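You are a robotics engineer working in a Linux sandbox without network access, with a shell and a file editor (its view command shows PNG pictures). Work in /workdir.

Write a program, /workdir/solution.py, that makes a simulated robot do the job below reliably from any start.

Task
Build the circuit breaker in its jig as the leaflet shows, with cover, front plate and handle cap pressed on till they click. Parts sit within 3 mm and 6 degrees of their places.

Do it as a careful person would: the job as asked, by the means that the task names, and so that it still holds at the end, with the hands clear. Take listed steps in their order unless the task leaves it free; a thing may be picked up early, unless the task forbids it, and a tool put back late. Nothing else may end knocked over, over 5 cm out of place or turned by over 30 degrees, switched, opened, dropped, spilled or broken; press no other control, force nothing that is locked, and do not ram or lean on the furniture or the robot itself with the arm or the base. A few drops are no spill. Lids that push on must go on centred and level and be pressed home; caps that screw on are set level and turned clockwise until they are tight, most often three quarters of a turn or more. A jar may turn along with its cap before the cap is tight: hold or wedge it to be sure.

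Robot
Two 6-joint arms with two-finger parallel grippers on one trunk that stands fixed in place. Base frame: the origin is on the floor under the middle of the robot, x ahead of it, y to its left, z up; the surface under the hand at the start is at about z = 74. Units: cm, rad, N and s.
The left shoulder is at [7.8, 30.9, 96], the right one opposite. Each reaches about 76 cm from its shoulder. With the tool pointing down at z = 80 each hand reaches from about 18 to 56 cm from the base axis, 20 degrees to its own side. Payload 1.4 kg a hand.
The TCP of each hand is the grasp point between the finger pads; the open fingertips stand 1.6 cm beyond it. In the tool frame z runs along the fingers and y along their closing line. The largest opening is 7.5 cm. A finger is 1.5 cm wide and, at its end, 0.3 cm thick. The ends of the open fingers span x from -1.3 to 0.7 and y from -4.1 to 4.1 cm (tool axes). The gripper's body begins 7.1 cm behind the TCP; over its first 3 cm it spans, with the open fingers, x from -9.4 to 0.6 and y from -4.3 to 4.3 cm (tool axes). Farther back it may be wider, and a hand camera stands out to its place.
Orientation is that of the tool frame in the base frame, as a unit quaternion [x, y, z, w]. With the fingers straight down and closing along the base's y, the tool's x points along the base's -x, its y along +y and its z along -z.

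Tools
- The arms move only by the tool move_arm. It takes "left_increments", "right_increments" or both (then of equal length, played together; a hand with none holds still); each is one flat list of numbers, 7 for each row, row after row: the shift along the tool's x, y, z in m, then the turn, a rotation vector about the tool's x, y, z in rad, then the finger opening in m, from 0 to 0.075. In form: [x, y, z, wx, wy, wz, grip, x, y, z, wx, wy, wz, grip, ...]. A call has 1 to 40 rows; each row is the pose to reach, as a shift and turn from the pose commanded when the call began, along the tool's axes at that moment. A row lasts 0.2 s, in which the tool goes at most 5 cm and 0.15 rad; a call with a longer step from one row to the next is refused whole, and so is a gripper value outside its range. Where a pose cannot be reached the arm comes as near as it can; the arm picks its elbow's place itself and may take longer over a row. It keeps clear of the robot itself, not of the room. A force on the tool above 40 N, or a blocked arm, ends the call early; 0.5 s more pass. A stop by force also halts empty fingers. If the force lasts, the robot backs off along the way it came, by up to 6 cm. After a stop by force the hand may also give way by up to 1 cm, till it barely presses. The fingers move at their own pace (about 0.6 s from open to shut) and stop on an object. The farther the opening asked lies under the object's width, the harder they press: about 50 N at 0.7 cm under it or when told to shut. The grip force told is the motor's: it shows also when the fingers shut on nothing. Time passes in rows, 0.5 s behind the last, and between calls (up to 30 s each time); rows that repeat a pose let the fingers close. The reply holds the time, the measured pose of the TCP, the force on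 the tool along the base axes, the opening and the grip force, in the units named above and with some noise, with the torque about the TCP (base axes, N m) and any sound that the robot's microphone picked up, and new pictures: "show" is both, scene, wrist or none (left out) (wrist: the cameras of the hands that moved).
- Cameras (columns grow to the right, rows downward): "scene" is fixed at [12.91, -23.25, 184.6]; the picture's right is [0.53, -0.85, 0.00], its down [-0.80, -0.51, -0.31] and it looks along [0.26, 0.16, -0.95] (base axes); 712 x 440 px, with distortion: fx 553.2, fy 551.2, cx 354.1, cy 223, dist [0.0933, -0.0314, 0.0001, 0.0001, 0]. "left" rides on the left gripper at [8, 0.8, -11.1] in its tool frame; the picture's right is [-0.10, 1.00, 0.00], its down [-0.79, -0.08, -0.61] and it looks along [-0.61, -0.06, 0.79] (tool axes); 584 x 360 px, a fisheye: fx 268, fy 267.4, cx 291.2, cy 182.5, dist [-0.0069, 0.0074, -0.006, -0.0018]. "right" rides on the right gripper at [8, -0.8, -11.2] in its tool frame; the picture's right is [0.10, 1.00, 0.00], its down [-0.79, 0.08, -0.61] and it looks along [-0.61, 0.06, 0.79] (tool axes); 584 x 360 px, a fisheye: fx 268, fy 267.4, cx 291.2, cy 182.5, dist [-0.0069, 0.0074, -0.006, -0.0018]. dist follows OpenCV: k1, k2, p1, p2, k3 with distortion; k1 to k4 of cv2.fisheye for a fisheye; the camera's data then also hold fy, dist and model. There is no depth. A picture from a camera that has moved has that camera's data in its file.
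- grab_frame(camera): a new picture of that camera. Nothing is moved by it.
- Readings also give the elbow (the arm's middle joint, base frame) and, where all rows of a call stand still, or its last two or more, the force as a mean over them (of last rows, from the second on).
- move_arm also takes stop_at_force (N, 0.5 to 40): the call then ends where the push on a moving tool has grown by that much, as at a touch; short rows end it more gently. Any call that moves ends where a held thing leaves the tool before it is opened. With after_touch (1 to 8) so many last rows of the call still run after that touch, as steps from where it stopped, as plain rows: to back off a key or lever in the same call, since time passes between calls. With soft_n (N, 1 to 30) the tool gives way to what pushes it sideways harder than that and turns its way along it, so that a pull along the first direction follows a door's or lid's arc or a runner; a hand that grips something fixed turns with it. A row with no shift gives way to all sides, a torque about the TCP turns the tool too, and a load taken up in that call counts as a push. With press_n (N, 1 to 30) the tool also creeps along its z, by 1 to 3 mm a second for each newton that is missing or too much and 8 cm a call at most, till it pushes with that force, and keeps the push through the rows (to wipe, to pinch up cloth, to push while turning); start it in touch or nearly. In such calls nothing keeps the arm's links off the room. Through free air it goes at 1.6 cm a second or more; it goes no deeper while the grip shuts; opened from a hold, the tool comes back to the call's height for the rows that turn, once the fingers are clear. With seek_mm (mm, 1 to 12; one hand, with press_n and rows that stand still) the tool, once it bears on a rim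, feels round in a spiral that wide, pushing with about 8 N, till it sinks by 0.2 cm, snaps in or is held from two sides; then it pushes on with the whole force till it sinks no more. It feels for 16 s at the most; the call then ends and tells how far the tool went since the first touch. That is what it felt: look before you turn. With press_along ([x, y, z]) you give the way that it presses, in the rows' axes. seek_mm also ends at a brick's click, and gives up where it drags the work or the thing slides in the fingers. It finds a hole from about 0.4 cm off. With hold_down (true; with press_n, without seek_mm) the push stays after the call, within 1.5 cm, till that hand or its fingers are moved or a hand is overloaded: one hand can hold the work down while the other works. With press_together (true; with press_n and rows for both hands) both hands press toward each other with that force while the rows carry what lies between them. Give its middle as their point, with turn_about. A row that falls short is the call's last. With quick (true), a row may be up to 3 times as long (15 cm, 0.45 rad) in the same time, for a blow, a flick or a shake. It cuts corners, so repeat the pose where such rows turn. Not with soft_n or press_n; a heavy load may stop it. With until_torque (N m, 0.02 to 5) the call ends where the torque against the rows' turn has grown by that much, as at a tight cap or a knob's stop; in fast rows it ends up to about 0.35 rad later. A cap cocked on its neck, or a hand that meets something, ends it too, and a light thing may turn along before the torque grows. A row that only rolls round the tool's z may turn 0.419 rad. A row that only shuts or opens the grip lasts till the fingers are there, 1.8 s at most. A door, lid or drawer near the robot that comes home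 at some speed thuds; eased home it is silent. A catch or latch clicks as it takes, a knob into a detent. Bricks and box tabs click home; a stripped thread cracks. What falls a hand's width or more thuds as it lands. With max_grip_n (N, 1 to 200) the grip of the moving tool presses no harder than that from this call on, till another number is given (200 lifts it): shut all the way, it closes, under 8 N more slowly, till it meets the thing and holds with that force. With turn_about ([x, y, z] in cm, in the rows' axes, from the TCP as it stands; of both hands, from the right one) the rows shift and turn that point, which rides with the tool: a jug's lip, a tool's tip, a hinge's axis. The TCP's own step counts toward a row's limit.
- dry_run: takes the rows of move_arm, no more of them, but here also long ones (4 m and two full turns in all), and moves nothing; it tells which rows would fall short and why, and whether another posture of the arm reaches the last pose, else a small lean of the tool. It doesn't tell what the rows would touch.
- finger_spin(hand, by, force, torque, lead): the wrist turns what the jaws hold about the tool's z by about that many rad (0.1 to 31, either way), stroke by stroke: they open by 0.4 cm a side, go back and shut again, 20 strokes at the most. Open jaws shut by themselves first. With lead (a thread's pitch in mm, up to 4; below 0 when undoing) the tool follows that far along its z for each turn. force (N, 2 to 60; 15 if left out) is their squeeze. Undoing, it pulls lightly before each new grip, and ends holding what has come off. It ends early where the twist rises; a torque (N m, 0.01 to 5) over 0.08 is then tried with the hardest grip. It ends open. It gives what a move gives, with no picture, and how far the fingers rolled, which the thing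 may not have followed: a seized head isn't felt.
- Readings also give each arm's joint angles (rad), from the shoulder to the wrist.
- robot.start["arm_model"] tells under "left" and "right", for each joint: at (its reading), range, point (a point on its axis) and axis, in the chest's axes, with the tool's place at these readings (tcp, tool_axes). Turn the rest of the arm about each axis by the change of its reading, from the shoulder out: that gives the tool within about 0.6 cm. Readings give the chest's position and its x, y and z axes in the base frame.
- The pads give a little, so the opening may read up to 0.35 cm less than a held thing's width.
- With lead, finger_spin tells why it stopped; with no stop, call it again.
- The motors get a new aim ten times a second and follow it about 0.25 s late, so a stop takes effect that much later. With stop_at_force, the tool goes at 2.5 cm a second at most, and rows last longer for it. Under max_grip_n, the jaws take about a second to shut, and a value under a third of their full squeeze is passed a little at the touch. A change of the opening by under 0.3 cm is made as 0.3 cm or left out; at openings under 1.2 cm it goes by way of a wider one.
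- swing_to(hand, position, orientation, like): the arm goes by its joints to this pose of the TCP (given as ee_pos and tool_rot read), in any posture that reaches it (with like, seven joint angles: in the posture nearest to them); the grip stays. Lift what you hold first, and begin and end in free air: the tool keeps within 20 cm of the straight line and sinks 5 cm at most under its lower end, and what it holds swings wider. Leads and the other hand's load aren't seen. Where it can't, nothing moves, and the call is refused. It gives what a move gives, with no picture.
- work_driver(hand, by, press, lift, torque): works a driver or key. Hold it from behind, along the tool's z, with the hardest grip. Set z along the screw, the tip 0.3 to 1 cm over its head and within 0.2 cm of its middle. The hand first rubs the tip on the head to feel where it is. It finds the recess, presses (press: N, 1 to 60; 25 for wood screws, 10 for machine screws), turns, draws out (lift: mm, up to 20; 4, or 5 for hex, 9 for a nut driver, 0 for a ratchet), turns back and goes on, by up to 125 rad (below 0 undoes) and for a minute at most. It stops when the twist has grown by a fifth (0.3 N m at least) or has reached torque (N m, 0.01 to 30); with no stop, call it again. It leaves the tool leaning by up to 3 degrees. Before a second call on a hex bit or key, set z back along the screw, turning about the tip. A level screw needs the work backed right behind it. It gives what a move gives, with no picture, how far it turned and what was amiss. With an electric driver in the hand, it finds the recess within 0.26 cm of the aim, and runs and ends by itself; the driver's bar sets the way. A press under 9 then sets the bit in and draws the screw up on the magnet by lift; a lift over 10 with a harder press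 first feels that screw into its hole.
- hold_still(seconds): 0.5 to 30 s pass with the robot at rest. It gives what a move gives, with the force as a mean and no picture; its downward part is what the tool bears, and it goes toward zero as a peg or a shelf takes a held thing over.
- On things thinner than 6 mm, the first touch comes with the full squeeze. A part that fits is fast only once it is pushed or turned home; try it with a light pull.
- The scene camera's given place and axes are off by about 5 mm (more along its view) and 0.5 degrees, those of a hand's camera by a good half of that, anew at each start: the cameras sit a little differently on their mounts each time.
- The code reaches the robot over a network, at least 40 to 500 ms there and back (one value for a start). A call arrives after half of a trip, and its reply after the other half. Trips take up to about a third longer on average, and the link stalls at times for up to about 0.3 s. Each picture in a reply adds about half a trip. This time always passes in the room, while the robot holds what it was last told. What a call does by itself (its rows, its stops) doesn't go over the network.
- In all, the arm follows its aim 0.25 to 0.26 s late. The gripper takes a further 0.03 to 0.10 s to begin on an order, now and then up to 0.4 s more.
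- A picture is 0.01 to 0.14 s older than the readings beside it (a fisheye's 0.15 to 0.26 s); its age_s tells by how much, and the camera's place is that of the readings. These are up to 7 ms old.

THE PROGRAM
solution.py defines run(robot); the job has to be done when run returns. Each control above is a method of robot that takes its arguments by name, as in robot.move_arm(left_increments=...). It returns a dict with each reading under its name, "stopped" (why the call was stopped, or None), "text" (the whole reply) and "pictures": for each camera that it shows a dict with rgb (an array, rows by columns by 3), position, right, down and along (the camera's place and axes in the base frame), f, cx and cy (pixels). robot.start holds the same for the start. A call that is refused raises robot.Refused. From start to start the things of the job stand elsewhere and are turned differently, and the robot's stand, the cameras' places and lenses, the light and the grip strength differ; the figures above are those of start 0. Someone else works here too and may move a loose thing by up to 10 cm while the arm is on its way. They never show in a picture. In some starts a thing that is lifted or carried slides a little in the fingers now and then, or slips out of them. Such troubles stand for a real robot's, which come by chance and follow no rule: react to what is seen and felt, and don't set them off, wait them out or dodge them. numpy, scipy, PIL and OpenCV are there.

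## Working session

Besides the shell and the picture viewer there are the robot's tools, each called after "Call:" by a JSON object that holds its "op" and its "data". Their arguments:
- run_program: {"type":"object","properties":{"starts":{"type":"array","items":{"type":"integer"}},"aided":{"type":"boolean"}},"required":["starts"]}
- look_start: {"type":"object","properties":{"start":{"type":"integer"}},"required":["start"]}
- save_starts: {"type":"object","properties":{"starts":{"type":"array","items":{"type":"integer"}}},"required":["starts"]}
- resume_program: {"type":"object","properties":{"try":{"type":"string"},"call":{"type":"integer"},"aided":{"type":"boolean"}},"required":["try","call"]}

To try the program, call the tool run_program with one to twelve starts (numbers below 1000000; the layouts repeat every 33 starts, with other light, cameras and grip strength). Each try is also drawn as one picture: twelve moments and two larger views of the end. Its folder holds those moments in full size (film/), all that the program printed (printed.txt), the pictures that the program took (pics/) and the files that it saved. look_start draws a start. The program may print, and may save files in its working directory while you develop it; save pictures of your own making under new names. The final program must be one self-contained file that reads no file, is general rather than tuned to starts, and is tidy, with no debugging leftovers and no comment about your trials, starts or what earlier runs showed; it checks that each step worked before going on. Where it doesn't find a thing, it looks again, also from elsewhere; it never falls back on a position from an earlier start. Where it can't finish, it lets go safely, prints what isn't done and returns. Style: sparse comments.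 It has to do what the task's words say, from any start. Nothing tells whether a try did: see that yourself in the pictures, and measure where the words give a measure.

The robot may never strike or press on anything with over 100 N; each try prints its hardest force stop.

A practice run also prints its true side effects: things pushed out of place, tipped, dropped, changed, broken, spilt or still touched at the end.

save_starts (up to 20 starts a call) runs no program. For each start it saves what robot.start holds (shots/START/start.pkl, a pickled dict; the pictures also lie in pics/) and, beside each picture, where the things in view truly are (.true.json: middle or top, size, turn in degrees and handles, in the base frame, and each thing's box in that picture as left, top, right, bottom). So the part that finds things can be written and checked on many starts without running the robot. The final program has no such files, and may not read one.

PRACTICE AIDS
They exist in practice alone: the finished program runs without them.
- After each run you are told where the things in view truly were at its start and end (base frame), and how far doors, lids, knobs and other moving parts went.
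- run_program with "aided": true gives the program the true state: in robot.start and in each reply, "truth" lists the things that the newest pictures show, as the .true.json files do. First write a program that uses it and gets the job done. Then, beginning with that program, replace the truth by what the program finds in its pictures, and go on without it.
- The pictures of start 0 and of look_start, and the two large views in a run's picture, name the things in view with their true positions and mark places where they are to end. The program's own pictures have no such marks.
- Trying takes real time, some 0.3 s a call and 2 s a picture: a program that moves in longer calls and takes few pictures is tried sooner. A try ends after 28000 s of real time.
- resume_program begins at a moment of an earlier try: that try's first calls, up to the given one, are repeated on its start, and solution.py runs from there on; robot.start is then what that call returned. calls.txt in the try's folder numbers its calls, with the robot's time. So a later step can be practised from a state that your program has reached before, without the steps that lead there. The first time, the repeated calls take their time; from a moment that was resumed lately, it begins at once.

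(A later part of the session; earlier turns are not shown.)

```bash
cd /workdir && cat src/c_parts.py src/f_arm.py
```

```text
# ---------------------------------------------------------------- the kit
# Parts are given as they stand in the breaker: x away from the robot, y to the left, z from their foot.

TABLE, POLE = 74.0, 3.4
SLOTS = (-3.9, -1.3, 1.3, 3.9)
POLES = [(0, k * POLE, 0) for k in (-1, 0, 1)]


def bolt(x, y, z):
    return [peg('steel', (x, y, z), 0.67, 0.08, sides=12), peg('hole', (x, y, z), 0.48, 0.54, sides=6)]


def lug(inner, outer):
    return [box('steel', inner, outer, -1, 1, 0.35, 3.2), peg('hole', ((inner + outer) / 2, 0, 3.3), 0.29, 0.02, sides=6),
            peg('hole', (outer - 0.01, 0, 1.4), 0.71, 0.02, axis=0, sides=10)]


def jig_solids():
    quarter = bolt(7.9, 7.3, 0.81) + [
        box('steel', 6.79, 9.11, 5.41, 6.12, 0.81, 2.04), box('steel', 8.41, 9.11, 3.89, 5.41, 0.81, 2.04),
        box('black', 0.7, 6.95, 1.6, 1.8, 1.31, 3.62), box('black', 7.03, 7.22, 1.21, 2.19, 1.31, 3.62),
        box('black', 7.22, 8.25, 1.21, 1.4, 1.31, 3.62), box('black', 7.22, 8.25, 2, 2.19, 1.31, 3.62),
        box('black', 2.2, 2.34, 4.62, 4.98, 1.31, 3.62), box('black', 8, 8.25, 2.19, 4.98, 0.81, 1.92)]
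    half = [box('black', -8.25, 8.25, 4.98, 5.25, 0.81, 3.62), box('black', -0.7, 0.7, 1.6, 1.8, 1.31, 2.36)]
    for x in (-6.19, -2.83, 3.22, 6.18):
        half += [box('black', x - 0.07, x + 0.07, y0, y1, 1.31, 3.62) for y0, y1 in ((1.24, 2.16), (4.64, 4.98))]
    return (mirrored(mirrored(quarter, 0) + half) + mirrored([box('black', 8, 8.25, -1.21, 1.21, 0.81, 1.92)], 0)
            + spread([patch('board', -5.61, -3.4, -0.81, 0.81, 1.31)], POLES)
            + [box('board', -9.46, 9.46, -8.32, 8.32, 0, 0.81), box('black', -8.24, 8.24, -5.24, 5.24, 0.81, 1.31),
               box('black', 2.09, 2.31, -4.98, 4.98, 1.31, 1.8)])


def cover_solids():
    half = [box('white', -1.57, 1.57, 4.58, 5.26, 0.85, 3.63), box('white', -1.57, 1.57, 0.8, 2.26, 0.85, 3.63),
            box('grey', -1.57, 1.57, 2.26, 4.58, 2.2, 2.4), box('black', -1.2, 1.2, 0.8, 1.68, 3.63, 5.13)]
    end = [box('white', 1.57, 6.31, -5.26, 5.26, 0.85, 3.63), box('black', 1.2, 1.78, -1.68, 1.68, 3.63, 5.13)]
    vents = [patch('hole', x - 0.12, x + 0.12, -1.09, 1.09, 3.63) for x in (3.8, 4.4, 5, 5.6)]
    tabs = mirrored(mirrored([box('white', 1.35, 2.1, 4.65, 4.9, 0, 0.85)], 0))
    return (mirrored(half) + mirrored(end, 0) + spread(vents, POLES) + tabs
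            + [patch('orange', -5.81, -3.31, 1.01, 4.41, 3.63)])


class Kind:
    """What a thing looks like, where it belongs and how it may be held.

    seats: places in the jig. holds: (closing axes, reluctance, bounds of the block that is held).
    gates: (height over the seat at which it meets a guide, play along x, play along y). drop: how far it may slide in
    by itself. host: the part that it goes onto. twins: (axis, angles) of the turns after which it looks much the same.
    """

    def __init__(self, name, solids, marker, count=1, seats=(), holds=(), gates=(), drop=0.0, turns=(0,), host=None,
                 clicks=False, twins=None, label=None):
        self.name, self.shape, self.marker, self.count = name, Shape(solids), PAINTS.index(marker), count
        self.seats = [pose(s[:3]) @ turn(EZ, s[3] if len(s) > 3 else 0) for s in seats]
        self.holds, self.gates, self.drop, self.host, self.clicks, self.label = holds, np.array(gates), drop, host, clicks, label
        self.turns, middle = [turn(EZ, a) for a in turns], pose(self.shape.centre)
        self.twins = twins and np.array([middle @ turn(twins[0], a) @ inv(middle) for a in twins[1]])
        bounds = np.array([(v.min(0), v.max(0)) for v in self.shape.solids])
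        bulk = np.ptp(bounds, axis=1).prod(1)
        self.balance = bulk @ bounds.mean(1) / bulk.sum()
        faces = np.unique(ConvexHull(self.shape.points).equations.round(4), axis=0)
        heights = -faces[:, :3] @ self.balance - faces[:, 3]
        stable = (heights[:, None] * (faces[:, :3] @ faces[:, :3].T) <= heights + 1e-3).all(1)
        self.rests = [np.eye(4)]
        for face in faces[stable & (heights < 1.5 * self.balance[2])]:
            if all(rest[2, :3] @ face[:3] > -0.95 for rest in self.rests):
                axis = np.cross(EZ, face[:3]) if face[2] < 0.999 else EY
                self.rests.append(pose((0, 0, -face[3]), rot(axis / norm(axis) * np.arccos(-face[2]))))


JIG = Kind('jig', jig_solids(), 'board')
RACK_SOLIDS = [box('navy', -6.5, 6.5, -2.2, 2.2, 0, 0.5)] + mirrored(bolt(5.67, 0, 0.5), 0) + spread(
    mirrored([box('navy', 0.24, 0.55, -1.6, 1.6, 0.5, 2)], 0), [(x, 0, 0) for x in SLOTS])
RACK = Kind('rack', RACK_SOLIDS, 'navy', seats=[(x, 0, 0.5, 90) for x in SLOTS])
FULL_RACK = Kind('rack', RACK_SOLIDS + [box('grey', x - 0.14, x + 0.14, -2.75, 2.75, 0.5, 6.1) for x in SLOTS], 'navy')
CONTACT = Kind('fixed contact', lug(1.27, 2.75) + [
    box('copper', -2.75, 2.75, -1.01, 1.01, 0, 0.35), box('steel', -2.47, -1.85, -0.37, 0.37, 0.35, 0.51)],
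    'copper', 3, [(5.16, y, 1.31) for y in (0, POLE, -POLE)],
    [('xyz', 0, 1.27, 2.75, -1, 1, 0, 3.2)], [(2.31, 0.6, 0.22), (0.55, 0.1, 0.12)], drop=0.1)
SPLITTER = Kind('splitter pack', mirrored([
    box('red', -1.29, 1.29, 1.29, 1.51, 0, 3.95), box('steel', -1.12, -0.02, 0.65, 1.29, 3.8, 3.9),
    box('stack', -1.12, -0.02, 0.65, 1.29, 0.2, 3.8)]) + [
    box('red', 1.2, 1.29, -1.29, 1.29, 0, 3.75), box('steel', -0.02, 1.26, -1.29, 1.29, 3.8, 3.9),
    box('stack', -0.02, 1.2, -1.29, 1.29, 0.2, 3.8)],
    'red', 3, [(4.7, y, 1.8) for y in (0, POLE, -POLE)],
    [('yz', 0, -1.29, 1.29, -1.51, 1.51, 0, 3.95), ('x', 0.2, -1.29, 1.29, 0.65, 1.51, 0, 3.9),
     ('x', 0.2, -1.29, 1.29, -1.51, -0.65, 0, 3.9)], [(1.82, 0.11, 0.11)], drop=1.15)
TRIP = Kind('trip unit', lug(-0.97, -2.45) + mirrored([box('brown', -0.53, 2.45, 1.3, 1.51, 0, 4.25)]) + [
    box('steel', -0.36, 2.45, -1.3, 1.3, 4.1, 4.25), peg('blue', (1.36, 0, 4.25), 0.53, 0.06, sides=10),
    box('brown', 2.25, 2.45, -1.3, 1.3, 0, 1.15), box('brown', -0.53, 2.25, -1.3, 1.3, 0, 0.3),
    box('copper', -2.45, -0.53, -1, 1, 0, 0.35),
    box('hole', -0.2, 2.2, -1.3, 1.3, 0.35, 4.1), box('stack', 2.2, 2.3, -0.8, 0.8, 1.15, 4.1)],
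    'brown', 3, [(-5.46, y, 1.31) for y in (0, POLE, -POLE)],
    [('yz', 0, -0.53, 2.45, -1.51, 1.51, 0, 4.25), ('x', 0.5, -0.53, 2.45, -1.51, 1.51, 0, 4.25),
     ('y', 0.3, -2.45, -0.97, -1, 1, 0, 3.2)], [(2.31, 0.12, 0.11), (0.55, 0.12, 0.12)], drop=1.3)
CROSSBAR = Kind('contact crossbar', spread([
    box('cream', -2.65, -0.67, -1.08, 1.08, 0, 2.5), patch('copper', -2.36, -0.67, -0.34, 0.34, 2.5),
    box('copper', -0.67, 2.64, -0.4, 0.4, 0.45, 1.17)], POLES) + [box('cream', -2.27, -1.05, -4.88, 4.88, 0.1, 1.32)],
    'cream', 1, [(1.66, 0, 2.28)], [('xyz', 0, -2.65, -0.67, y - 1.08, y + 1.08, 0, 2.5) for _, y, _ in POLES],
    [(3, 0.38, 0.2), (1.24, 0.1, 0.1)], drop=0.4)
TOGGLE = Kind('toggle mechanism', mirrored([
    box('mirror', -2.14, -0.4, 1.21, 1.48, 0, 4.55), box('mirror', 0.96, 2.14, 1.21, 1.48, 0, 4.55),
    box('mirror', -0.4, 0.96, 1.21, 1.48, 2.3, 4.55), box('hole', -1.7, 1.82, 0.41, 1.21, 3.8, 4.54)]) + [
    box('mirror', 0, 0.52, -0.39, 0.39, 4.55, 7.45), box('steel', -2.07, 2.04, -0.4, 0.4, 4.25, 4.56),
    box('brass', -2.04, -1.74, -1.21, 1.21, 4, 4.3), box('brass', 1.8, 2.1, -1.21, 1.21, 4, 4.3)],
    'hole', 1, [(-0.28, 0, 1.31)], [('y', 0, -2.14, 2.14, -1.48, 1.48, 2.3, 4.55), ('xy', 1, 0, 0.52, -0.39, 0.39, 4.55, 7.45)],
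    [(4.25, 0.55, 0.5), (3.47, 1, 0.13), (2.3, 0.1, 0.11)], drop=0.4, twins=(EZ, (0, 180)))
COVER = Kind('cover', cover_solids(), 'orange', 1, [(0, 0, 2.77)], [('xy', 0, -1.78, 1.78, -1.68, 1.68, 3.63, 5.13)],
             [(2.1, 0.12, 0.15), (0.9, 0.1, 0.1)], clicks=True)
CLOSED = Shape(jig_solids() + spread(cover_solids(), [COVER.seats[0][:3, 3]]))
TERMINALS = [peg('brass', (x, y, 2.15), 0.22, 0.03, sides=6) for x in (-1.02, 1.02) for y in (-0.6, 0, 0.6)]
ALARM, SHUNT = (
    Kind(name, [box(paint, -1.5, 1.5, -1.1, 1.1, 0, 2.15)] + TERMINALS, paint, 1, [(0, y, 5.17)],
         [('xyz', 0, -1.5, 1.5, -1.1, 1.1, 0, 2.15)], [(1.23, 0.09, 0.09)], drop=0.6, host=COVER, twins=(EZ, (0, 180)), label=label)
    for name, paint, y, label in (('alarm switch', 'yellow', 3.42, ('AL', 1.15)), ('shunt release', 'blue', -3.42, ('SHT', 1.5))))
PLATE = Kind('front plate', mirrored([
    box('slate', -2.7, 2.7, 1.8, 5.03, 1.17, 1.37), box('slate', -2.7, 2.7, 4.83, 5.03, 0, 1.17)]) + mirrored([
    box('slate', 2.5, 2.7, -4.83, 4.83, 0, 1.17), box('slate', 1.88, 2.7, -1.8, 1.8, 1.17, 1.37)], 0) + [
    patch('orange', -2.68, -2.07, -4.9, 4.9, 1.37)],
    'orange', 1, [(0, 0, 6.4)], [('x', 0, -2.7, 2.7, -5.03, 5.03, 0, 1.37)], [(0.95, 0.5, 0.25), (0.4, 0.1, 0.1)],
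    host=COVER, clicks=True)
CAP = Kind('handle cap', [box('red', -0.65, 0.65, -1.09, 1.09, 0, 2.18)], 'red', 1, [(-0.02, 0, 7.9)],
           [('xyz', 0, -0.65, 0.65, -1.09, 1.09, 0, 2.18)], [(0.86, 0.08, 0.08)], turns=(0, 180), host=TOGGLE, clicks=True,
           twins=(EX, (0, 90, 180, 270)))
BARRIER = Kind('phase barrier', [box('grey', -2.75, -1.96, -0.25, 0.25, 0, 5.6), box('grey', -1.96, 2.75, -0.14, 0.14, 0, 5.6)],
               'grey', 4, [(10.03, -1.7, 1.31), (10.03, 1.7, 1.31), (-10.03, 1.7, 1.31, 180), (-10.03, -1.7, 1.31, 180)],
               [('y', 0, -1.96, 2.75, -0.14, 0.14, 0, 5.6)], [(2.31, 0.12, 0.08)])
LEAFLET = Kind('leaflet', [('paper', apply(turn(EY, -60), box('paper', 0, 29.7, -21, 21, -0.3, 0)[1]))], 'paper')
STAND = Shape([box('paper', x, 19, -21, 21, 0, min(1.73 * x + 1, 26)) for x in np.arange(0, 15, 0.5)], step=99)
ORDER = [CONTACT, SPLITTER, TRIP, CROSSBAR, TOGGLE, COVER, ALARM, SHUNT, PLATE, CAP, BARRIER]
SWELL = dict(zip(ORDER + [RACK], [(-2, 22), (-5, 11), (0, -14), (14, 14), (14, 9), (9, 13), (-10, -3), (-5, -7), (0, 0), (15, 24),
                                  (10, 10), (10, 10)]))


def swell(kind, sight):
    """How much larger than it is a thing shows along that line of sight; SWELL has it in thousandths, from the side and from above."""
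    return np.interp(abs(sight[2]) / norm(sight), (0.35, 0.85), SWELL.get(kind, (0, 0))) / 1000


SECTIONS = np.array([(-6.1, 0.48, -6.92, 0.34, 2.48), (-4.73, 0.51, -5.78, 0.26, 2.44),  # z, both x, both y of a finger
                     (-0.61, 0.59, -2.34, 0.02, 0.66), (1.63, 0.63, -0.47, 0, 0.31)])


def finger_at(z):
    return [np.interp(z, SECTIONS[:, 0], column) for column in SECTIONS.T[1:]]


def finger_solids(opening, paint):
    rings = [[(x, opening / 2 + y, s[0]) for x in s[1:3] for y in s[3:]] for s in SECTIONS]
    return mirrored([(paint, np.array(a + b)) for a, b in zip(rings, rings[1:])])


PALM = [box('finger', -9.4, 0.8, -5, 5, -10, -6.1), box('finger', -7.6, -1.2, -3.2, 3.2, -26, -10)]


# ---------------------------------------------------------------- an arm

SLIDING = np.array([5, 12, 4, 5, 5, 6]) / 1000  # how far a moving joint trails its command
DOWNWARD = np.array([-1, 1, 1, -1, -1, -1])  # the way that each joint turns at the end of a downward stroke
LEAD, RUN_UP = SLIDING * DOWNWARD, np.array([25, 25, 30, 40, 25, 25]) / 1000 * DOWNWARD
STIFFNESS = np.array([80, 80, 80, 10, 10, 10])  # N m a rad
OPEN, FIRM = 7.5, (20, 29, 36)


class Arm:
    """One arm. Its errors: joint offsets (6), sag (4), place of its base (6) and of its camera (6)."""

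    def __init__(self, robot, side):
        self.robot, self.side, self.chain = robot, side, Chain(robot.start, side)
        self.errors, self.trim, self.grip = np.zeros(22), np.zeros(3), OPEN
        self.held, self.latest, self.clicked, self.arrived = None, None, False, True
        self.note(robot.start)
        self.command = self.reading
        self.told_mount = self.mount = inv(self.reading) @ View(robot.start['pictures'][side]).told

    def note(self, reply):
        self.reading = pose(reply[self.side + '_ee_pos'], Rotation.from_quat(reply[self.side + '_tool_rot']).as_matrix())
        self.q, self.opening = self.chain.inverse(self.reading), reply[self.side + '_opening']
        self.force = np.array(reply[self.side + '_wrist_force'])

    def stand(self, errors):
        return pose(self.chain.base) @ twist(errors[10:16]) @ pose(-self.chain.base)

    def true(self, q, errors=None, loads=None):
        errors = self.errors if errors is None else errors
        loads = self.chain.loads(q) if loads is None else loads
        return self.stand(errors) @ self.chain.forward(q + errors[:6] + loads * np.r_[0, errors[6:10], 0])

    def aim(self, t):
        """The joint readings at which the tool truly is at t."""
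        q = bent = self.chain.inverse(inv(self.stand(self.errors)) @ t) - self.errors[:6]
        for _ in range(2):
            q = bent - self.chain.loads(q) * np.r_[0, self.errors[6:10], 0]
        return q

    def room(self, t):
        return self.chain.room(self.aim(t))

    @property
    def tool(self):
        return self.true(self.q)

    @property
    def eye(self):
        return twist(self.errors[16:]) @ self.mount

    def picture(self):
        view = View(self.robot.grab_frame(camera=self.side)['pictures'][self.side])
        view.arm, view.opening, view.held, view.beside = self, self.opening, self.held, []
        view.q = self.chain.inverse(view.told @ inv(self.told_mount))
        self.locate(view)
        self.latest = view
        return view

    def locate(self, view):
        view.tool = self.true(view.q)
        view.place = view.tool @ self.eye

    def play(self, path, grip=None):
        """Commands these joint angles, one a row."""
        self.grip = self.grip if grip is None else float(np.clip(grip, 0, OPEN))
        path = np.vstack([self.chain.inverse(self.command), self.chain.within(path)])
        pieces = (self.lengths(path) / 4.3).astype(int) + 1
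        poses = self.chain.forward(np.vstack([np.linspace(a, b, n + 1)[1:] for a, b, n in zip(path, path[1:], pieces)]))
        for part in np.array_split(poses, (len(poses) + 39) // 40):
            rows = np.c_[untwist(inv(self.command) @ part), np.full(len(part), self.grip)] / (100, 100, 100, 1, 1, 1, 100)
            try:
                reply = self.robot.move_arm(**{self.side + '_increments': rows.ravel().tolist()})
            except self.robot.Refused as refusal:
                raise Trouble('a move was refused: %s' % refusal)
            self.note(reply)
            self.clicked |= any(sound in str(reply.get('heard')) for sound in ('snap', 'click'))
            if 'heard' in reply or reply['stopped']:
                say('   HEARD', reply.get('heard'), reply['stopped'])
            short = re.search(r'out of reach.*?row (\d+)', reply['text'])
            if short:
                say('   SHORT', reply['text'][short.start():][:150].split('\n')[0])
            self.command = part[int(short[1]) - 1 if short else -1]
            if reply['stopped']:
                self.command, self.trim = self.reading, np.zeros(3)
            self.arrived = not (short or reply['stopped'])
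            if not self.arrived:
                break
        if self.held and (self.opening < self.held.width / 2 or 'left the tool' in str(reply['stopped'])):
            kind, self.held = self.held.kind, None
            raise Trouble('the %s slipped out of the fingers' % kind.name, self.tool[:3, 3])

    def follow(self, path, speed, grip=None):
        """Runs along a path of joint readings, leading each joint by its friction."""
        lead, last, rows = np.zeros(6), self.q, []
        for q in self.timed(path, speed):
            moving = np.abs(q - last) > 0.0015
            lead, last = np.where(moving, np.sign(q - last) * SLIDING, lead), np.where(moving, q, last)
            rows.append(q + lead)
        self.play(np.array(rows + rows[-1:]), grip)

    def lengths(self, path):
        t = self.chain.forward(path)
        steps = untwist(inv(t[:-1]) @ t[1:])
        return np.maximum(np.linalg.norm(steps[:, :3], axis=1), np.linalg.norm(steps[:, 3:], axis=1) * 30)

    def timed(self, path, speed):
        """Rows along a finely given path, easing in and out; speed in cm a row."""
        along = np.r_[0, np.cumsum(self.lengths(path) + 1e-9)]
        count = int(along[-1] / speed) + 1
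        pace = np.r_[0.3, 0.65, np.ones(count - 1), 0.65, 0.3] if count > 1 else np.ones(1)
        marks = np.cumsum(pace) / pace.sum() * along[-1]
        return np.stack([np.interp(marks, along, joint) for joint in path.T], 1)

    def line(self, a, b):
        shift, swing = b[:3, 3] - a[:3, 3], rotvec(b[:3, :3] @ a[:3, :3].T)
        shares = np.linspace(0, 1, int(norm(shift) + 20 * norm(swing)) + 2)
        return self.aim(np.array([pose(a[:3, 3] + s * shift, rot(s * swing) @ a[:3, :3]) for s in shares]))

    def slide(self, t, speed=2.0):
        self.follow(self.line(self.tool, t), speed)

    def descent(self, t, length):
        return self.aim(np.array([shifted(t, EZ * h) for h in np.r_[np.linspace(length, 0, int(length / 0.4) + 2), 0]]))

    def stroke(self, t, length):
        """Comes down to a pose from that far above it, each joint from the same side every time."""
        down = self.descent(t, length)
        up = self.line(self.tool, shifted(self.tool, EZ * max(t[2, 3] + length - self.tool[2, 3], 0)))
        way = self.timed(np.vstack([up, np.linspace(up[-1], down[0] - RUN_UP, 20)]), 1.8)
        self.play(np.vstack([way, down[0] - np.outer((1, 0.65, 0.3), RUN_UP), down]) + LEAD)

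    def lower(self, t, length):
        self.play(self.descent(t, length)[1:] + LEAD)

    def learn(self, across, down=0.0):
        """Takes shares of how far the last stroke has missed as an error in what is believed to be commanded."""
        meant = self.chain.forward(self.chain.inverse(self.command) - LEAD)
        miss = np.clip(self.reading[:3, 3] - meant[:3, 3], (-1.2, -1.2, -0.45), 1.2)
        if self.arrived:
            trim = np.clip(self.trim + miss * (across, across, down), -0.8, 0.8)
            self.command = shifted(self.command, trim - self.trim) @ pose(r=rot(untwist(inv(meant) @ self.reading)[3:] * down / 4))
            self.trim = trim
        return miss

    def rehearse(self, t):
        for _ in range(3):
            self.stroke(t, 1.2)
            miss, self.trim = self.learn(0.7, 0.9), np.zeros(3)
            say('   rehearsed', miss)
            if norm(miss[:2]) < 0.35 and abs(miss[2]) < 0.44:
                break

    def press(self, point, forces):
        """Pushes straight down at a point, harder each time till it clicks: each joint's spring is loaded with its share."""
        q = self.q + self.errors[:6]
        pivots = np.vstack([self.chain.base, self.chain.joints(q)])[[0, 1, 2, 3, 4, 4]]
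        levers = (self.chain.axes(q) * np.cross(apply(inv(self.stand(self.errors)), point) - pivots, -EZ)).sum(1) / 100
        start, load, gain = self.q + LEAD, 3, 1
        for force in forces:
            self.play(start + np.outer(np.r_[np.linspace(load, force * gain, 7), [force * gain] * 3], levers / STIFFNESS))
            say('   pressed', force, self.force, self.clicked)
            if self.clicked:
                break
            load, gain = force * gain, np.clip(gain * force / max(norm(self.force), 1), 0.7, 1.3)
        self.relax()

    def relax(self):
        path = np.array([self.chain.inverse(self.command), self.q])
        self.play(np.linspace(*path, int(self.lengths(path)[0] / 2.5) + 2)[1:])

        for _ in range(3):
            self.play(np.tile(self.chain.inverse(self.command), (2, 1)), opening)
            if self.arrived:
                break

    def release(self, opening):
        """Opens the fingers, but does not leave them wedged between other things."""
        self.held, shut = None, self.opening
        self.set_grip(opening)
        if self.opening < self.grip - 0.08: say('   WEDGED', self.opening, self.grip)
        if self.opening < self.grip - 0.08:
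            self.set_grip(max(self.opening - 0.3, (self.opening + shut) / 2 + 0.03))
```

```bash
cd /workdir && cat src/d_view.py dev.py devlog.py
```

```text
# ---------------------------------------------------------------- pictures

class View:
    """A picture with the place of its camera (columns: right, down, along)."""

    def __init__(self, picture):
        self.focal = np.array([picture['f'], picture['fy']], float)
        self.middle = np.array([picture['cx'], picture['cy']], float)
        self.dist, self.fisheye = np.array(picture['dist'], float), picture['model'] == 'fisheye'
        axes = np.array([picture['right'], picture['down'], picture['along']], float).T
        self.told = pose(picture['position'], Rotation.from_matrix(axes).as_matrix())
        self.place = self.told
        rgb = picture['rgb'].astype(np.float32)
        r, g, b = rgb[::3, ::3].reshape(-1, 3).T
        mat = (g > 1.2 * r) & (g > 1.05 * b) & (g > 50)
        gain = TONES[0, 0] / np.percentile(np.c_[r, g, b][mat], 60, axis=0) if mat.sum() > 200 else 1
        self.rgb = cv2.GaussianBlur((rgb * gain).astype(np.float32), (0, 0), 0.6)

    def bend(self, r):
        k = self.dist
        if self.fisheye:
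            return r * (1 + r ** 2 * (k[0] + r ** 2 * (k[1] + r ** 2 * (k[2] + r ** 2 * k[3]))))
        r = np.tan(np.minimum(r, 0.95))
        return r * (1 + r ** 2 * (k[0] + r ** 2 * (k[1] + r ** 2 * k[4])))

    def lens(self, p):
        side = np.maximum(np.hypot(p[:, 0], p[:, 1]), 1e-9)
        angle = np.minimum(np.arctan2(side, p[:, 2]), 1.45)
        return p[:, :2] * (self.bend(angle) / side)[:, None] * self.focal + self.middle

    def pixels(self, points):
        return self.lens(apply(inv(self.place), np.reshape(points, (-1, 3))))

    def rays(self, uv):
        d = (np.reshape(uv, (-1, 2)) - self.middle) / self.focal
        r = np.maximum(np.hypot(d[:, 0], d[:, 1]), 1e-9)
        angles = np.linspace(0, 1.45 if self.fisheye else 0.95, 600)
        a = np.interp(r, self.bend(angles), angles)
        return np.c_[d * (np.sin(a) / r)[:, None], np.cos(a)] @ self.place[:3, :3].T

    def inside(self, uv, margin=4):
        h, w = self.rgb.shape[:2]
        ok = (uv > margin).all(-1) & (uv[..., 0] < w - 1 - margin) & (uv[..., 1] < h - 1 - margin)
        return ok & (np.linalg.norm(uv - self.middle, axis=-1) < 282 - margin) if self.fisheye else ok

    def sample(self, uv, image=None):
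        uv = uv.astype(np.float32)
        image = self.rgb if image is None else image
        return cv2.remap(image, uv[..., 0], uv[..., 1], cv2.INTER_LINEAR, borderMode=cv2.BORDER_REPLICATE)


class Outline:
    """The edges of one of the things that a view should show, and the change of colour across them."""

    def __init__(self, view, things, k):
        shape, t = things[k]
        self.view, eye = view, view.place[:3, 3]
        facing = np.r_[shape.planes[:, :3] @ apply(inv(t), eye) + shape.planes[:, 3] > 0, True]
        i = np.flatnonzero(facing[shape.sides].any(1))
        points = apply(t, shape.marks[i])
        uv = view.pixels(points)
        along = (view.pixels(points + shape.tangents[i] @ t[:3, :3].T * 0.01) - uv) * 100
        length = np.linalg.norm(along, axis=1)
        far = np.linalg.norm(points - eye, axis=1)
        scale = view.focal[0] / far
        ok = view.inside(uv) & (length > 0.3 * scale)
        i, uv, far, length, along = i[ok], uv[ok], far[ok], length[ok], along[ok]
        across = along[:, ::-1] * (1, -1) / length[:, None]
        ok = cast(things, eye, view.rays(uv))[0] > far - 0.06
        i, uv, far, length, across = i[ok], uv[ok], far[ok], length[ok], across[ok]
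        met = [cast(things, eye, view.rays(uv + across * s)) for s in (-1.3, 1.3, -3.5, 3.5)]
        change = tone(*met[1][1:3]) - tone(*met[0][1:3])
        contrast = np.linalg.norm(change, axis=1)
        shiny = np.isin(met[0][1], METALS) | np.isin(met[1][1], METALS) | (met[0][1] == met[1][1])
        shiny &= far < 16  # near the hand, its shadow and its mirror image may turn a contrast round
        ok = (contrast > 30) & ((met[0][3] == k) | (met[1][3] == k))
        for depth, paint, _, _ in met:
            ok &= (paint != FINGER) | (depth > far)
        self.index, self.across, self.shiny = i[ok], across[ok], shiny[ok]
        self.marks, self.contrast = shape.marks[self.index], contrast[ok]
        self.change = change[ok] / contrast[ok, None]
        self.weight = np.minimum(length[ok] / 12, 1)

    def measure(self, t, reach):
        """Offsets of the seen edges in pixels, their weights, and how they vary with a twist of the thing."""
        view, n = self.view, self.across
        if not len(n):
            return np.zeros(0), np.zeros(0), np.zeros((0, 6))
        local = inv(view.place) @ t
        p = apply(local, self.marks)
        uv = view.lens(p)
        s = np.arange(-reach - 1.5, reach + 1.6, 0.5)
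        line = uv[:, None] + n[:, None] * s[:, None]
        along = n[:, None, ::-1] * (1.2, -1.2)
        profile = (view.sample(line) + view.sample(line + along) + view.sample(line - along)) / 3
        slope = profile[:, 4:] - profile[:, :-4]
        match, strength = (slope * self.change[:, None]).sum(2), np.linalg.norm(slope, axis=2) + 1e-6
        match = np.maximum(match * np.clip(match / strength, 0, 1) ** 2, 0.7 * strength * self.shiny[:, None])
        mid, s = match[:, 1:-1], s[3:-3]
        peak = (mid >= match[:, :-2]) & (mid > match[:, 2:])
        fit = np.minimum(mid / self.contrast[:, None], 0.55) * np.exp(-0.5 * (s / reach) ** 2) * peak
        j, each = fit.argmax(1), np.arange(len(n))
        a, b, c = match[each, j], match[each, j + 1], match[each, j + 2]
        offset = s[j] + 0.25 * (a - c) / np.minimum(a - 2 * b + c, -1e-6)
        found = (fit[each, j] > 0.08) & (b > 9)
        weight = found * self.weight * np.clip(b / 35, 0, 1) ** 2
        grad = np.stack([((view.lens(p + local[:3, k] * 0.01) - uv) * n).sum(1) * 100 for k in range(3)], 1)
        return np.where(found, offset, 0), weight, np.c_[grad, np.cross(self.marks, grad)]


class Fit:
    """Where the edges put things[k]; spread says how far it may be from where it is given, in the axes of frame.

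    more: further views of it, each with the other things in it.
    """

    def __init__(self, view, things, k, spread, reaches, frame=None, guess=None, more=()):
        (shape, prior), scenes = things[k], [(view, things[:k] + things[k + 1:]), *more]
        frame = pose(prior[:3, 3]) if frame is None else frame
        stiff = adjoint(inv(frame) @ prior) / np.array(spread)[:, None]
        stiff, t = stiff.T @ stiff, prior if guess is None else guess
        for n, reach in enumerate(reaches):
            if n % 2 == 0:
                outlines = [Outline(view, [(shape, t)] + others, 0) for view, others in scenes]
            offset, weight, slope = map(np.concatenate, zip(*[outline.measure(t, reach) for outline in outlines]))
            step, away = np.zeros(6), untwist(inv(prior) @ t)
            for tolerance in (0.6, 0.6, 0.3, 0.3, 0.3, 0.3):
                w = weight / (1 + ((offset - slope @ step) / (reach * tolerance)) ** 2) ** 2 / (reach * 0.3) ** 2
                info = slope.T @ (w[:, None] * slope)
                step = np.linalg.solve(info + stiff, slope.T @ (w * offset) - stiff @ away)
            t = t @ twist(step)
        offset = offset - slope @ step
        self.place, self.info, self.pull = t, info, slope.T @ (w * offset)
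        marks, shares = map(np.concatenate, zip(*[(outline.marks, outline.weight) for outline in outlines]))
        self.seen, self.focus = shares.sum(), (w @ marks + 1e-6 * shape.centre) / (w.sum() + 1e-6)
        self.score = ((np.abs(offset) < 1) * (weight > 0)) @ shares / max(self.seen, 8)


def hues(rgb):
    r, g, b = np.moveaxis(np.maximum(rgb, 0) + 12, -1, 0)
    return np.stack([(r - g) / (r + g + b) * 0.7, (2 * b - r - g) / (r + g + b) * 0.4, np.log(r + g + b)], -1)


HUES = hues(TONES)


def misfit(seen, paint, side):
    hue = HUES[paint, side]
    strength = norm(hue[:2])
    u, v = hue[:2] / max(strength, 1e-6) if strength else (1, 0)
    white = np.array([(u, v, 0), (-v, u, 0), (0, 0, 1)]).T / (0.022 + 0.2 * strength, 0.022 + 0.06 * strength, 0.3)
    return np.log1p(np.minimum((((seen - hue) @ white) ** 2).sum(-1), 30) / 2)


def search(view, shape, poses, reach, hidden=(), cells=22, blind=()):
    """Slides the shape's likeness over the picture. Gives (share explained, pose) for each pose, best first.

    hidden: things that may stand in front of it. blind: things that it can't be told from.
    """
    eye, centre = view.place[:3, 3], apply(poses[0], shape.centre)
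    far = norm(centre - eye)
    ahead = (centre - eye) / far
    right = np.cross(ahead, view.place[:3, 1])
    right /= norm(right)
    axes = np.array([right, np.cross(ahead, right), ahead])
    cell = max(shape.radius / cells, far / view.focal[0])
    half, slack = int(shape.radius / cell) + 4, int(reach / cell) + 1
    u, v = np.meshgrid(*[np.arange(-half - slack, half + slack + 1) * cell] * 2)
    rays = np.stack([u, v, np.full_like(u, far)], -1) @ axes
    rays /= np.linalg.norm(rays, axis=2, keepdims=True)
    uv = view.pixels(eye + rays).reshape(*u.shape, 2)
    seen = hues(view.sample(uv))
    clear = (cast(hidden, eye, rays.reshape(-1, 3))[0] > far) & (cast(blind, eye, rays.reshape(-1, 3))[3] < 0)
    valid = view.inside(uv) & clear.reshape(u.shape)
    as_mat = np.minimum(misfit(seen, 0, 0), misfit(seen, 0, 1))
    other = np.minimum(as_mat, 1.6)
    gains, found, size, padded = {}, [], 2 * half + 1, [fft.next_fast_len(len(u), True)] * 2
    middle = rays[slack:-slack, slack:-slack].reshape(-1, 3)
    for t in poses:
        _, paint, normal, which = cast([(shape, t)], eye, middle)
        code = np.where(which == 0, paint * 2 + (normal[:, 2] < 0.5), -2).reshape(size, size)
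        body = (code >= 0).astype(np.uint8)
        code[cv2.dilate(body, np.ones((5, 5), np.uint8)) > body] = -1
        codes = np.unique(code[code > -2])
        for c in set(codes) - set(gains):
            gain = other - misfit(seen, c // 2, c % 2) if c >= 0 else 0.4 - other / 2
            gains[c] = fft.rfft2((gain * valid).astype(np.float32), padded)
        masks = fft.rfft2((code == codes[:, None, None]).astype(np.float32), padded).conj()
        total = fft.irfft2(sum(gains[c] * mask for c, mask in zip(codes, masks)), padded)[:2 * slack + 1, :2 * slack + 1]
        row, col = np.unravel_index(total.argmax(), total.shape)
        ray = rays[row + half, col + half]
        swing = pose(eye) @ pose(r=rot(np.cross(ahead, ray))) @ pose(-eye)
        found.append((total[row, col] / max(body.sum(), 1), swing @ t))
    return sorted(found, key=lambda f: -f[0])

import pickle,sys,os,glob,json,time
for f in sorted(glob.glob('/workdir/src/*.py')): exec(compile(open(f).read(),f,'exec'))
exec(compile(open('/workdir/devlog.py').read(),'devlog.py','exec'));LOUD=True
np.set_printoptions(precision=2,suppress=True,linewidth=170)
def load(run): return pickle.load(open(glob.glob(f'/workdir/runs/{run:03d}_*/log.pkl')[0],'rb'))
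def pic(l): return list(l['pictures'].values())[0]
def start(i): return pickle.load(open(f'/workdir/shots/{i}/start.pkl','rb'))
def save(name,im): cv2.imwrite(f'/workdir/v/{name}.png',np.clip(im,0,255).astype(np.uint8)[...,::-1])
def grid(ims,n):
    ims=list(ims)
    while len(ims)%n: ims.append(np.zeros_like(ims[0]))
    return np.vstack([np.hstack(ims[k:k+n]) for k in range(0,len(ims),n)])
def overlay(view,things,ks=None,c=None,w=160,size=460,gamma=.75,text='',reach=2):
    ks=range(len(things)) if ks is None else ks
    if c is None: c=view.pixels(apply(things[ks[0]][1],things[ks[0]][0].centre))[0]
    s=size/w;o=np.array(c)-w/2
    M=np.array([[s,0,-o[0]*s],[0,s,-o[1]*s]])
    im=cv2.warpAffine(view.rgb,M,(size,size),flags=cv2.INTER_CUBIC)
    im=np.ascontiguousarray((np.clip(im/255,0,1)**gamma*255).astype(np.uint8))
    for k in ks:
        if not len(things[k][0].marks): continue
        ol=Outline(view,things,k);off,wt,_=ol.measure(things[k][1],reach)
        uv=(view.pixels(apply(things[k][1],ol.marks))-o)*s
        for u,f,ww in zip(uv,off,wt):
            cv2.circle(im,(int(u[0]*16),int(u[1]*16)),16,(255,0,255) if ww==0 or abs(f)>1 else (0,255,255),-1,cv2.LINE_AA,4)
    cv2.putText(im,str(text),(3,14),0,.5,(255,255,0),1)
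    return im
def plot(series,w=320,h=240,title='',line=True):
    im=np.full((h,w,3),255,np.uint8);X=np.concatenate([np.asarray(s[0],float) for s in series]);Y=np.concatenate([np.asarray(s[1],float) for s in series])
    x0,x1,y0,y1=X.min(),X.max()+1e-9,Y.min(),Y.max()+1e-9
    f=lambda x,y:(int(35+(x-x0)/(x1-x0)*(w-45)),int(h-20-(y-y0)/(y1-y0)*(h-40)))
    if y0<0<y1: cv2.line(im,f(x0,0),f(x1,0),(190,190,190))
    if x0<0<x1: cv2.line(im,f(0,y0),f(0,y1),(190,190,190))
    for (x,y),c in zip(series,[(0,0,220),(220,0,0),(0,150,0),(200,120,0),(150,0,150),(0,0,0)]*5):
        p=[f(a,b) for a,b in zip(x,y)]
        for a,b in zip(p,p[1:]):
            if line: cv2.line(im,a,b,tuple((k+400)//3 for k in c),1,cv2.LINE_AA)
        for a in p: cv2.circle(im,a,2,c,-1)
    for t,p in ((f'{y1:.3g}',(0,22)),(f'{y0:.3g}',(0,h-20)),(f'{x0:.3g}',(30,h-4)),(f'{x1:.3g}',(w-40,h-4)),(title,(60,12))): cv2.putText(im,t,p,0,.4,(0,0,0))
    return im
def runlog(run,s=None):
    f=glob.glob(f'/workdir/runs/{run:03d}_start{s if s is not None else "*"}')[0]
    if not os.path.exists(f+'/log.stream'): return pickle.load(open(f+'/log.pkl','rb'))
    d=dict(log=[],states={},marks={})
    for what,k,x in records(f+'/log.stream'):
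        if what=='start': d['start']=x
        elif what=='log': d['log'].append(x)
        else: d[what][k]=x
    return d
class Replay:
    class Refused(Exception): pass
    def __init__(s,d): s.start=d['start'];s.log=d['log'];s.n=0
    def __getattr__(s,name):
        def call(**kw):
            if s.n>=len(s.log): raise SystemExit('log ends')
            n,k,r=s.log[s.n];s.n+=1
            assert n==name,(s.n,n,name)
            return r
        return call
def truth(s):
    T={}
    for c in ('scene','left','right'):
        j=json.load(open(f'/workdir/shots/{s%33}/pics/000_{c}.true.json'));j=j if isinstance(j,list) else j.get('things',j)
        for t in j: T[(t['name'],tuple(t['centre']))]=t
    return list(T.values())
def surveyed(f,fn=None):
    d=pickle.load(open(f+'/log.pkl','rb'));G=[r for n,k,r in d['log'] if n=='grab_frame']
    class R:
        start=d['start']
        def grab_frame(s,camera): return G.pop(0)
    w=World(R());w.look=lambda arm,*a:[arm.picture()] if G and arm.side in G[0]['pictures'] else []
    return w,(fn or survey)(w)
class Resume(Replay):
    def __init__(s,d,n): Replay.__init__(s,d);s.n=n
def at(run,s,n):
    """world as of the last mark at or before call n, with a replaying robot"""
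    d=runlog(run,s);m=max(k for k in d['marks'] if k<=n);r=Resume(d,m);w=thaw(World(r),d['marks'][m][1]);return w,r,d['marks'][m][0]

@functools.lru_cache(3)
def cached(run,s): return runlog(run,s)
def state(run,s,n):
    """world after call n was worked on, and the last picture up to then"""
    d=cached(run,s);w=thaw(World(Resume(d,0)),pickle.loads(d['states'][min(n,max(d['states']))]))
    m=max(i for i in range(n) if d['log'][i][0]=='grab_frame');v=thaw(World(Resume(d,m)),pickle.loads(d['states'][m]))
    side=d['log'][m][1]['camera'];view=[a for a in v.arms if a.side==side][0].picture()
    arm=[a for a in w.arms if a.side==side][0];view.arm=arm;view.held=arm.held if view.held else None;o=w.other(arm);view.beside=[(hand(round(o.opening,1)),o.tool)]
    return w,view
def drawn(w,view,things,c=None,width=200,size=460,text=''):
    sh=w.scene(view,things);mine=[(t.kind.shape,view.tool@shifted(t.local,-t.bias) if isinstance(t,Held) else t.place) for t in things]
    return overlay(view,mine+sh,range(len(things)),c,width,size,text=text)
def commands(run,s):
    """per move: (n, side, joint commands of the rows, q before, q after, force)"""
    d=cached(run,s);st=d['start'];out=[];C={h:Chain(st,h) for h in('left','right')}
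    rd=lambda r,h:pose(r[h+'_ee_pos'],Rotation.from_quat(r[h+'_tool_rot']).as_matrix())
    T={h:rd(st,h) for h in C};Q={h:C[h].inverse(T[h]) for h in C}
    for n,(name,kw,r) in enumerate(d['log']):
        if name!='move_arm': continue
        h='left' if 'left_increments' in kw else 'right';R=np.reshape(kw[h+'_increments'],(-1,7))
        P=np.array([T[h]]+[T[h]@pose(x[:3]*100,rot(x[3:6])) for x in R]);q=C[h].inverse(rd(r,h))
        out.append((n+1,h,C[h].inverse(P),Q[h],q,np.array(r[h+'_wrist_force'])));Q[h]=q
        T[h]=rd(r,h) if r['stopped'] or 'out of reach' in r['text'] else P[-1]
    return out
import re
def pecks(run,s):
    """(n, kind, seat, off(6), z commanded, force, last of its round)"""
    out=[];L=open('/workdir/runs/%03d_start%d/say.txt'%(run,s)).read().split('\n');K={k.name:k for k in ORDER}
    for i,l in enumerate(L):
        m=re.match(r'\d+ ([a-z ]+) \[([^\]]*)\] \w+ \[',l)
        if m and m[1] in K: kind=K[m[1]];p=np.array(m[2].split(),float);seat=min(kind.seats,key=lambda t:norm(t[:3,3]-p))
        if ' peck ' in l:
            v=[np.array(x.split(),float) for x in re.findall(r'\[([^\]]*)\]',l)]
            out.append((int(l.split()[0]),kind,seat,np.r_[v[1],np.radians(v[2])],float(re.search(r'\] (-?[\d.]+) \[',l)[1]),v[3],' peck ' not in L[i+1]))
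    return out
def world_at(run,s,n):
    d=cached(run,s);w=thaw(World(Resume(d,0)),pickle.loads(d['states'][min(n,max(d['states']))]))
    if w.inland is None and w.all(JIG): w.inland=np.maximum(GROUND[...,0]-w.jig.middle[0]+20,0)
    return w
def sidepic(run,s,n,width=150,size=460):
    w,v=state(run,s,n);a=w.other(v.arm)
    if a.held: sh=[(BARRIER.shape,a.tool@a.held.place)]
    else: sh=[(BARRIER.shape,w.things[-1].place)];w.things.pop()
    return overlay(v,sh+w.scene(v),[0],None,width,size,text='%d:%d'%(s,n))
def raw(run,s,a,b):
    d=cached(run,s)
    for n,h,Q,q0,q,f in commands(run,s):
        if a<=n<=b:
            r=d['log'][n-1][2];C=Chain(d['start'],h);t=r['text']
            print(n,h[0],len(Q)-1,'q',q,'room %.2f'%C.room(Q).min(),'miss',(C.forward(q)-C.forward(Q[-1]))[:3,3],'F',f,r[h+'_opening'],r['stopped'] or '',t[t.find('out of reach')-30:][:150] if 'out of reach' in t else '',r.get('heard') or '')
def pmap(f,xs):
    from concurrent.futures import ProcessPoolExecutor
    with ProcessPoolExecutor(2,mp_context=multiprocessing.get_context('spawn'),max_tasks_per_child=1) as p: return list(p.map(f,xs))
def crop(v,p,half=75,size=300,text=''):
    c=v.pixels(np.array(p,float)[None])[0]
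    im=cv2.getRectSubPix(v.rgb.astype(np.float32),(2*half,2*half),(float(c[0]),float(c[1])))
    im=cv2.resize(255*(im/255)**.8,(size,size),interpolation=cv2.INTER_CUBIC)
    cv2.putText(im,text,(5,20),0,.6,(255,255,0),2);return im


import pickle, time, traceback, sys, os
np.set_printoptions(precision=2,suppress=True,linewidth=170)
LINES=[];WORLDS=[]
_init=World.__init__
def _new(w,r): _init(w,r);WORLDS.append(w)
World.__init__=_new
def say(*a):
    line='%d '%(TAP.n if 'TAP' in globals() else 0)+' '.join(map(str,a))
    if 'TAP' in globals(): TAP.said.write(line+'\n');TAP.said.flush()
    if globals().get('LOUD') or 'TAP' in globals() and a[0] in('TROUBLE','   DOES NOT SIT'): print(line)
def describe(w,p):
    g=p.grasp;a=p.thing.place@g;b=(w.all(JIG)[0].place@p.goal if p.drop is not None else p.goal)@g
    return '%s %s %s%s%.0f/%.0f%s=%.1f'%(p.thing.kind.name[:4],p.thing.middle[:2].round(),p.arm.side[0].upper(),'xyz'[np.abs(g[:3,1]).argmax()],tilt(a@DOWN),tilt(b@DOWN),'>%s'%p.goal[:2,3].round() if p.drop is None else 'd%.1f'%p.drop if p.drop>0 else '',p.cost)+(' then '+describe(w,p.onward) if p.onward else '')
class Tap:
    def __init__(s, robot):
        s.r=robot;s.start=robot.start;s.Refused=robot.Refused;s.n=s.pictures=0;s.f=open('log.stream','wb');s.said=open('say.txt','w')
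    def put(s,*x): pickle.dump(x,s.f);s.f.flush()
    def __getattr__(s, name):
        def call(**kw):
            if WORLDS: s.put('states',s.n,pickle.dumps(freeze(WORLDS[-1],True)))
            r=getattr(s.r,name)(**kw);s.put('log',s.n,(name,kw,dict(r)));s.n+=1;s.pictures+=name=='grab_frame';return r
        return call
def records(f):
    with open(f,'rb') as h:
        while True:
            try: yield pickle.load(h)
            except (EOFError,pickle.UnpicklingError): return
def freeze(w,light=False):
    things=list({id(t):t for t in w.things+[s.thing for s in w.sightings]+[t.host for t in w.things if t.host]}.values())
    ix=lambda t:[id(x) for x in things].index(id(t))
    return dict(things=[(t.kind.name,t.local.copy(),ix(t.host) if t.host else None,t in w.things,{k:v for k,v in vars(t).items() if k not in('kind','local','host')}) for t in things],
        arms=[{k:(v if k!='held' or not v else (v.kind.name,{k:x for k,x in vars(v).items() if k not in('kind','look','mask')})) for k,v in vars(a).items() if k not in('robot','chain','latest')} for a in w.arms],
        sightings=[(w.arms.index(s.arm),ix(s.thing),{k:v for k,v in vars(s).items() if k not in('arm','thing')}) for s in w.sightings if not light],
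        more={k:v for k,v in vars(w).items() if k not in('arms','things','sightings') and not(light and k=='inland')})
def thaw(w,d):
    K={k.name:k for k in globals().values() if isinstance(k,Kind) and k is not FULL_RACK}
    T=[Thing(K[n],l) for n,l,*_ in d['things']]
    for t,(_,_,h,_,m) in zip(T,d['things']): t.host=None if h is None else T[h];vars(t).update(m)
    w.things=[t for t,x in zip(T,d['things']) if x[3]];w.sightings=[]
    for a,v in zip(w.arms,d['arms']):
        vars(a).update(v)
        if 'command' not in v: a.command=a.chain.forward(a.q+a.lag)
        if a.held: n,m=a.held;a.held=Held.__new__(Held);vars(a.held).update(m);a.held.kind=K[n]
    for a,t,v in d['sightings']:
        s=Sighting.__new__(Sighting);vars(s).update(v);s.arm,s.thing=w.arms[a],T[t];w.sightings.append(s)
    vars(w).update(d['more'])
    if w.inland is not None: w.inland=w.inland.astype(np.float32)
    elif w.all(JIG): w.inland=np.maximum(GROUND[...,0]-w.jig.middle[0]+20,0)
    return w
def mark(w,tag):
    say('MARK',tag)
    if 'TAP' in globals():
        d=freeze(w);d['more']['inland']=d['more']['inland'].astype(np.float16);TAP.put('marks',TAP.n,(tag,d))
if 'run' in globals():
  _run=run
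  def run(robot):
    global TAP
    import resource
    TAP=Tap(robot);t0=time.time();c0=time.process_time()
    if robot.start.get('time_s',9)>1:
        for line in open('/workdir/resume.txt'):
            f,n=line.split();n=int(n)
        print('resumed',f,n)
        if os.path.exists('/workdir/runs/%s/log.stream'%f): R=records('/workdir/runs/%s/log.stream'%f)
        else:
            d=pickle.load(open('/workdir/runs/%s/log.pkl'%f,'rb'));R=[('start',0,d['start'])]+[('log',k,x) for k,x in enumerate(d['log'])]+[('marks',k,x) for k,x in d['marks'].items()];del d
        for what,k,x in R:
            if k<n or what=='marks' and k==n: TAP.put(what,k,x)
            if what=='start': TAP.start=x
            if what=='marks' and k==n: frozen=x[1]
        del R;TAP.n=n
        globals()['take_stock']=lambda w:thaw(w,frozen)
    else: TAP.put('start',0,dict(robot.start))
    try: _run(TAP)
    except Exception: traceback.print_exc(limit=-3,file=sys.stdout)
    print('calls',TAP.n,'pictures',TAP.pictures,'real',round(time.time()-t0),'cpu',round(time.process_time()-c0),'MB',resource.getrusage(resource.RUSAGE_SELF).ru_maxrss//1024)
```

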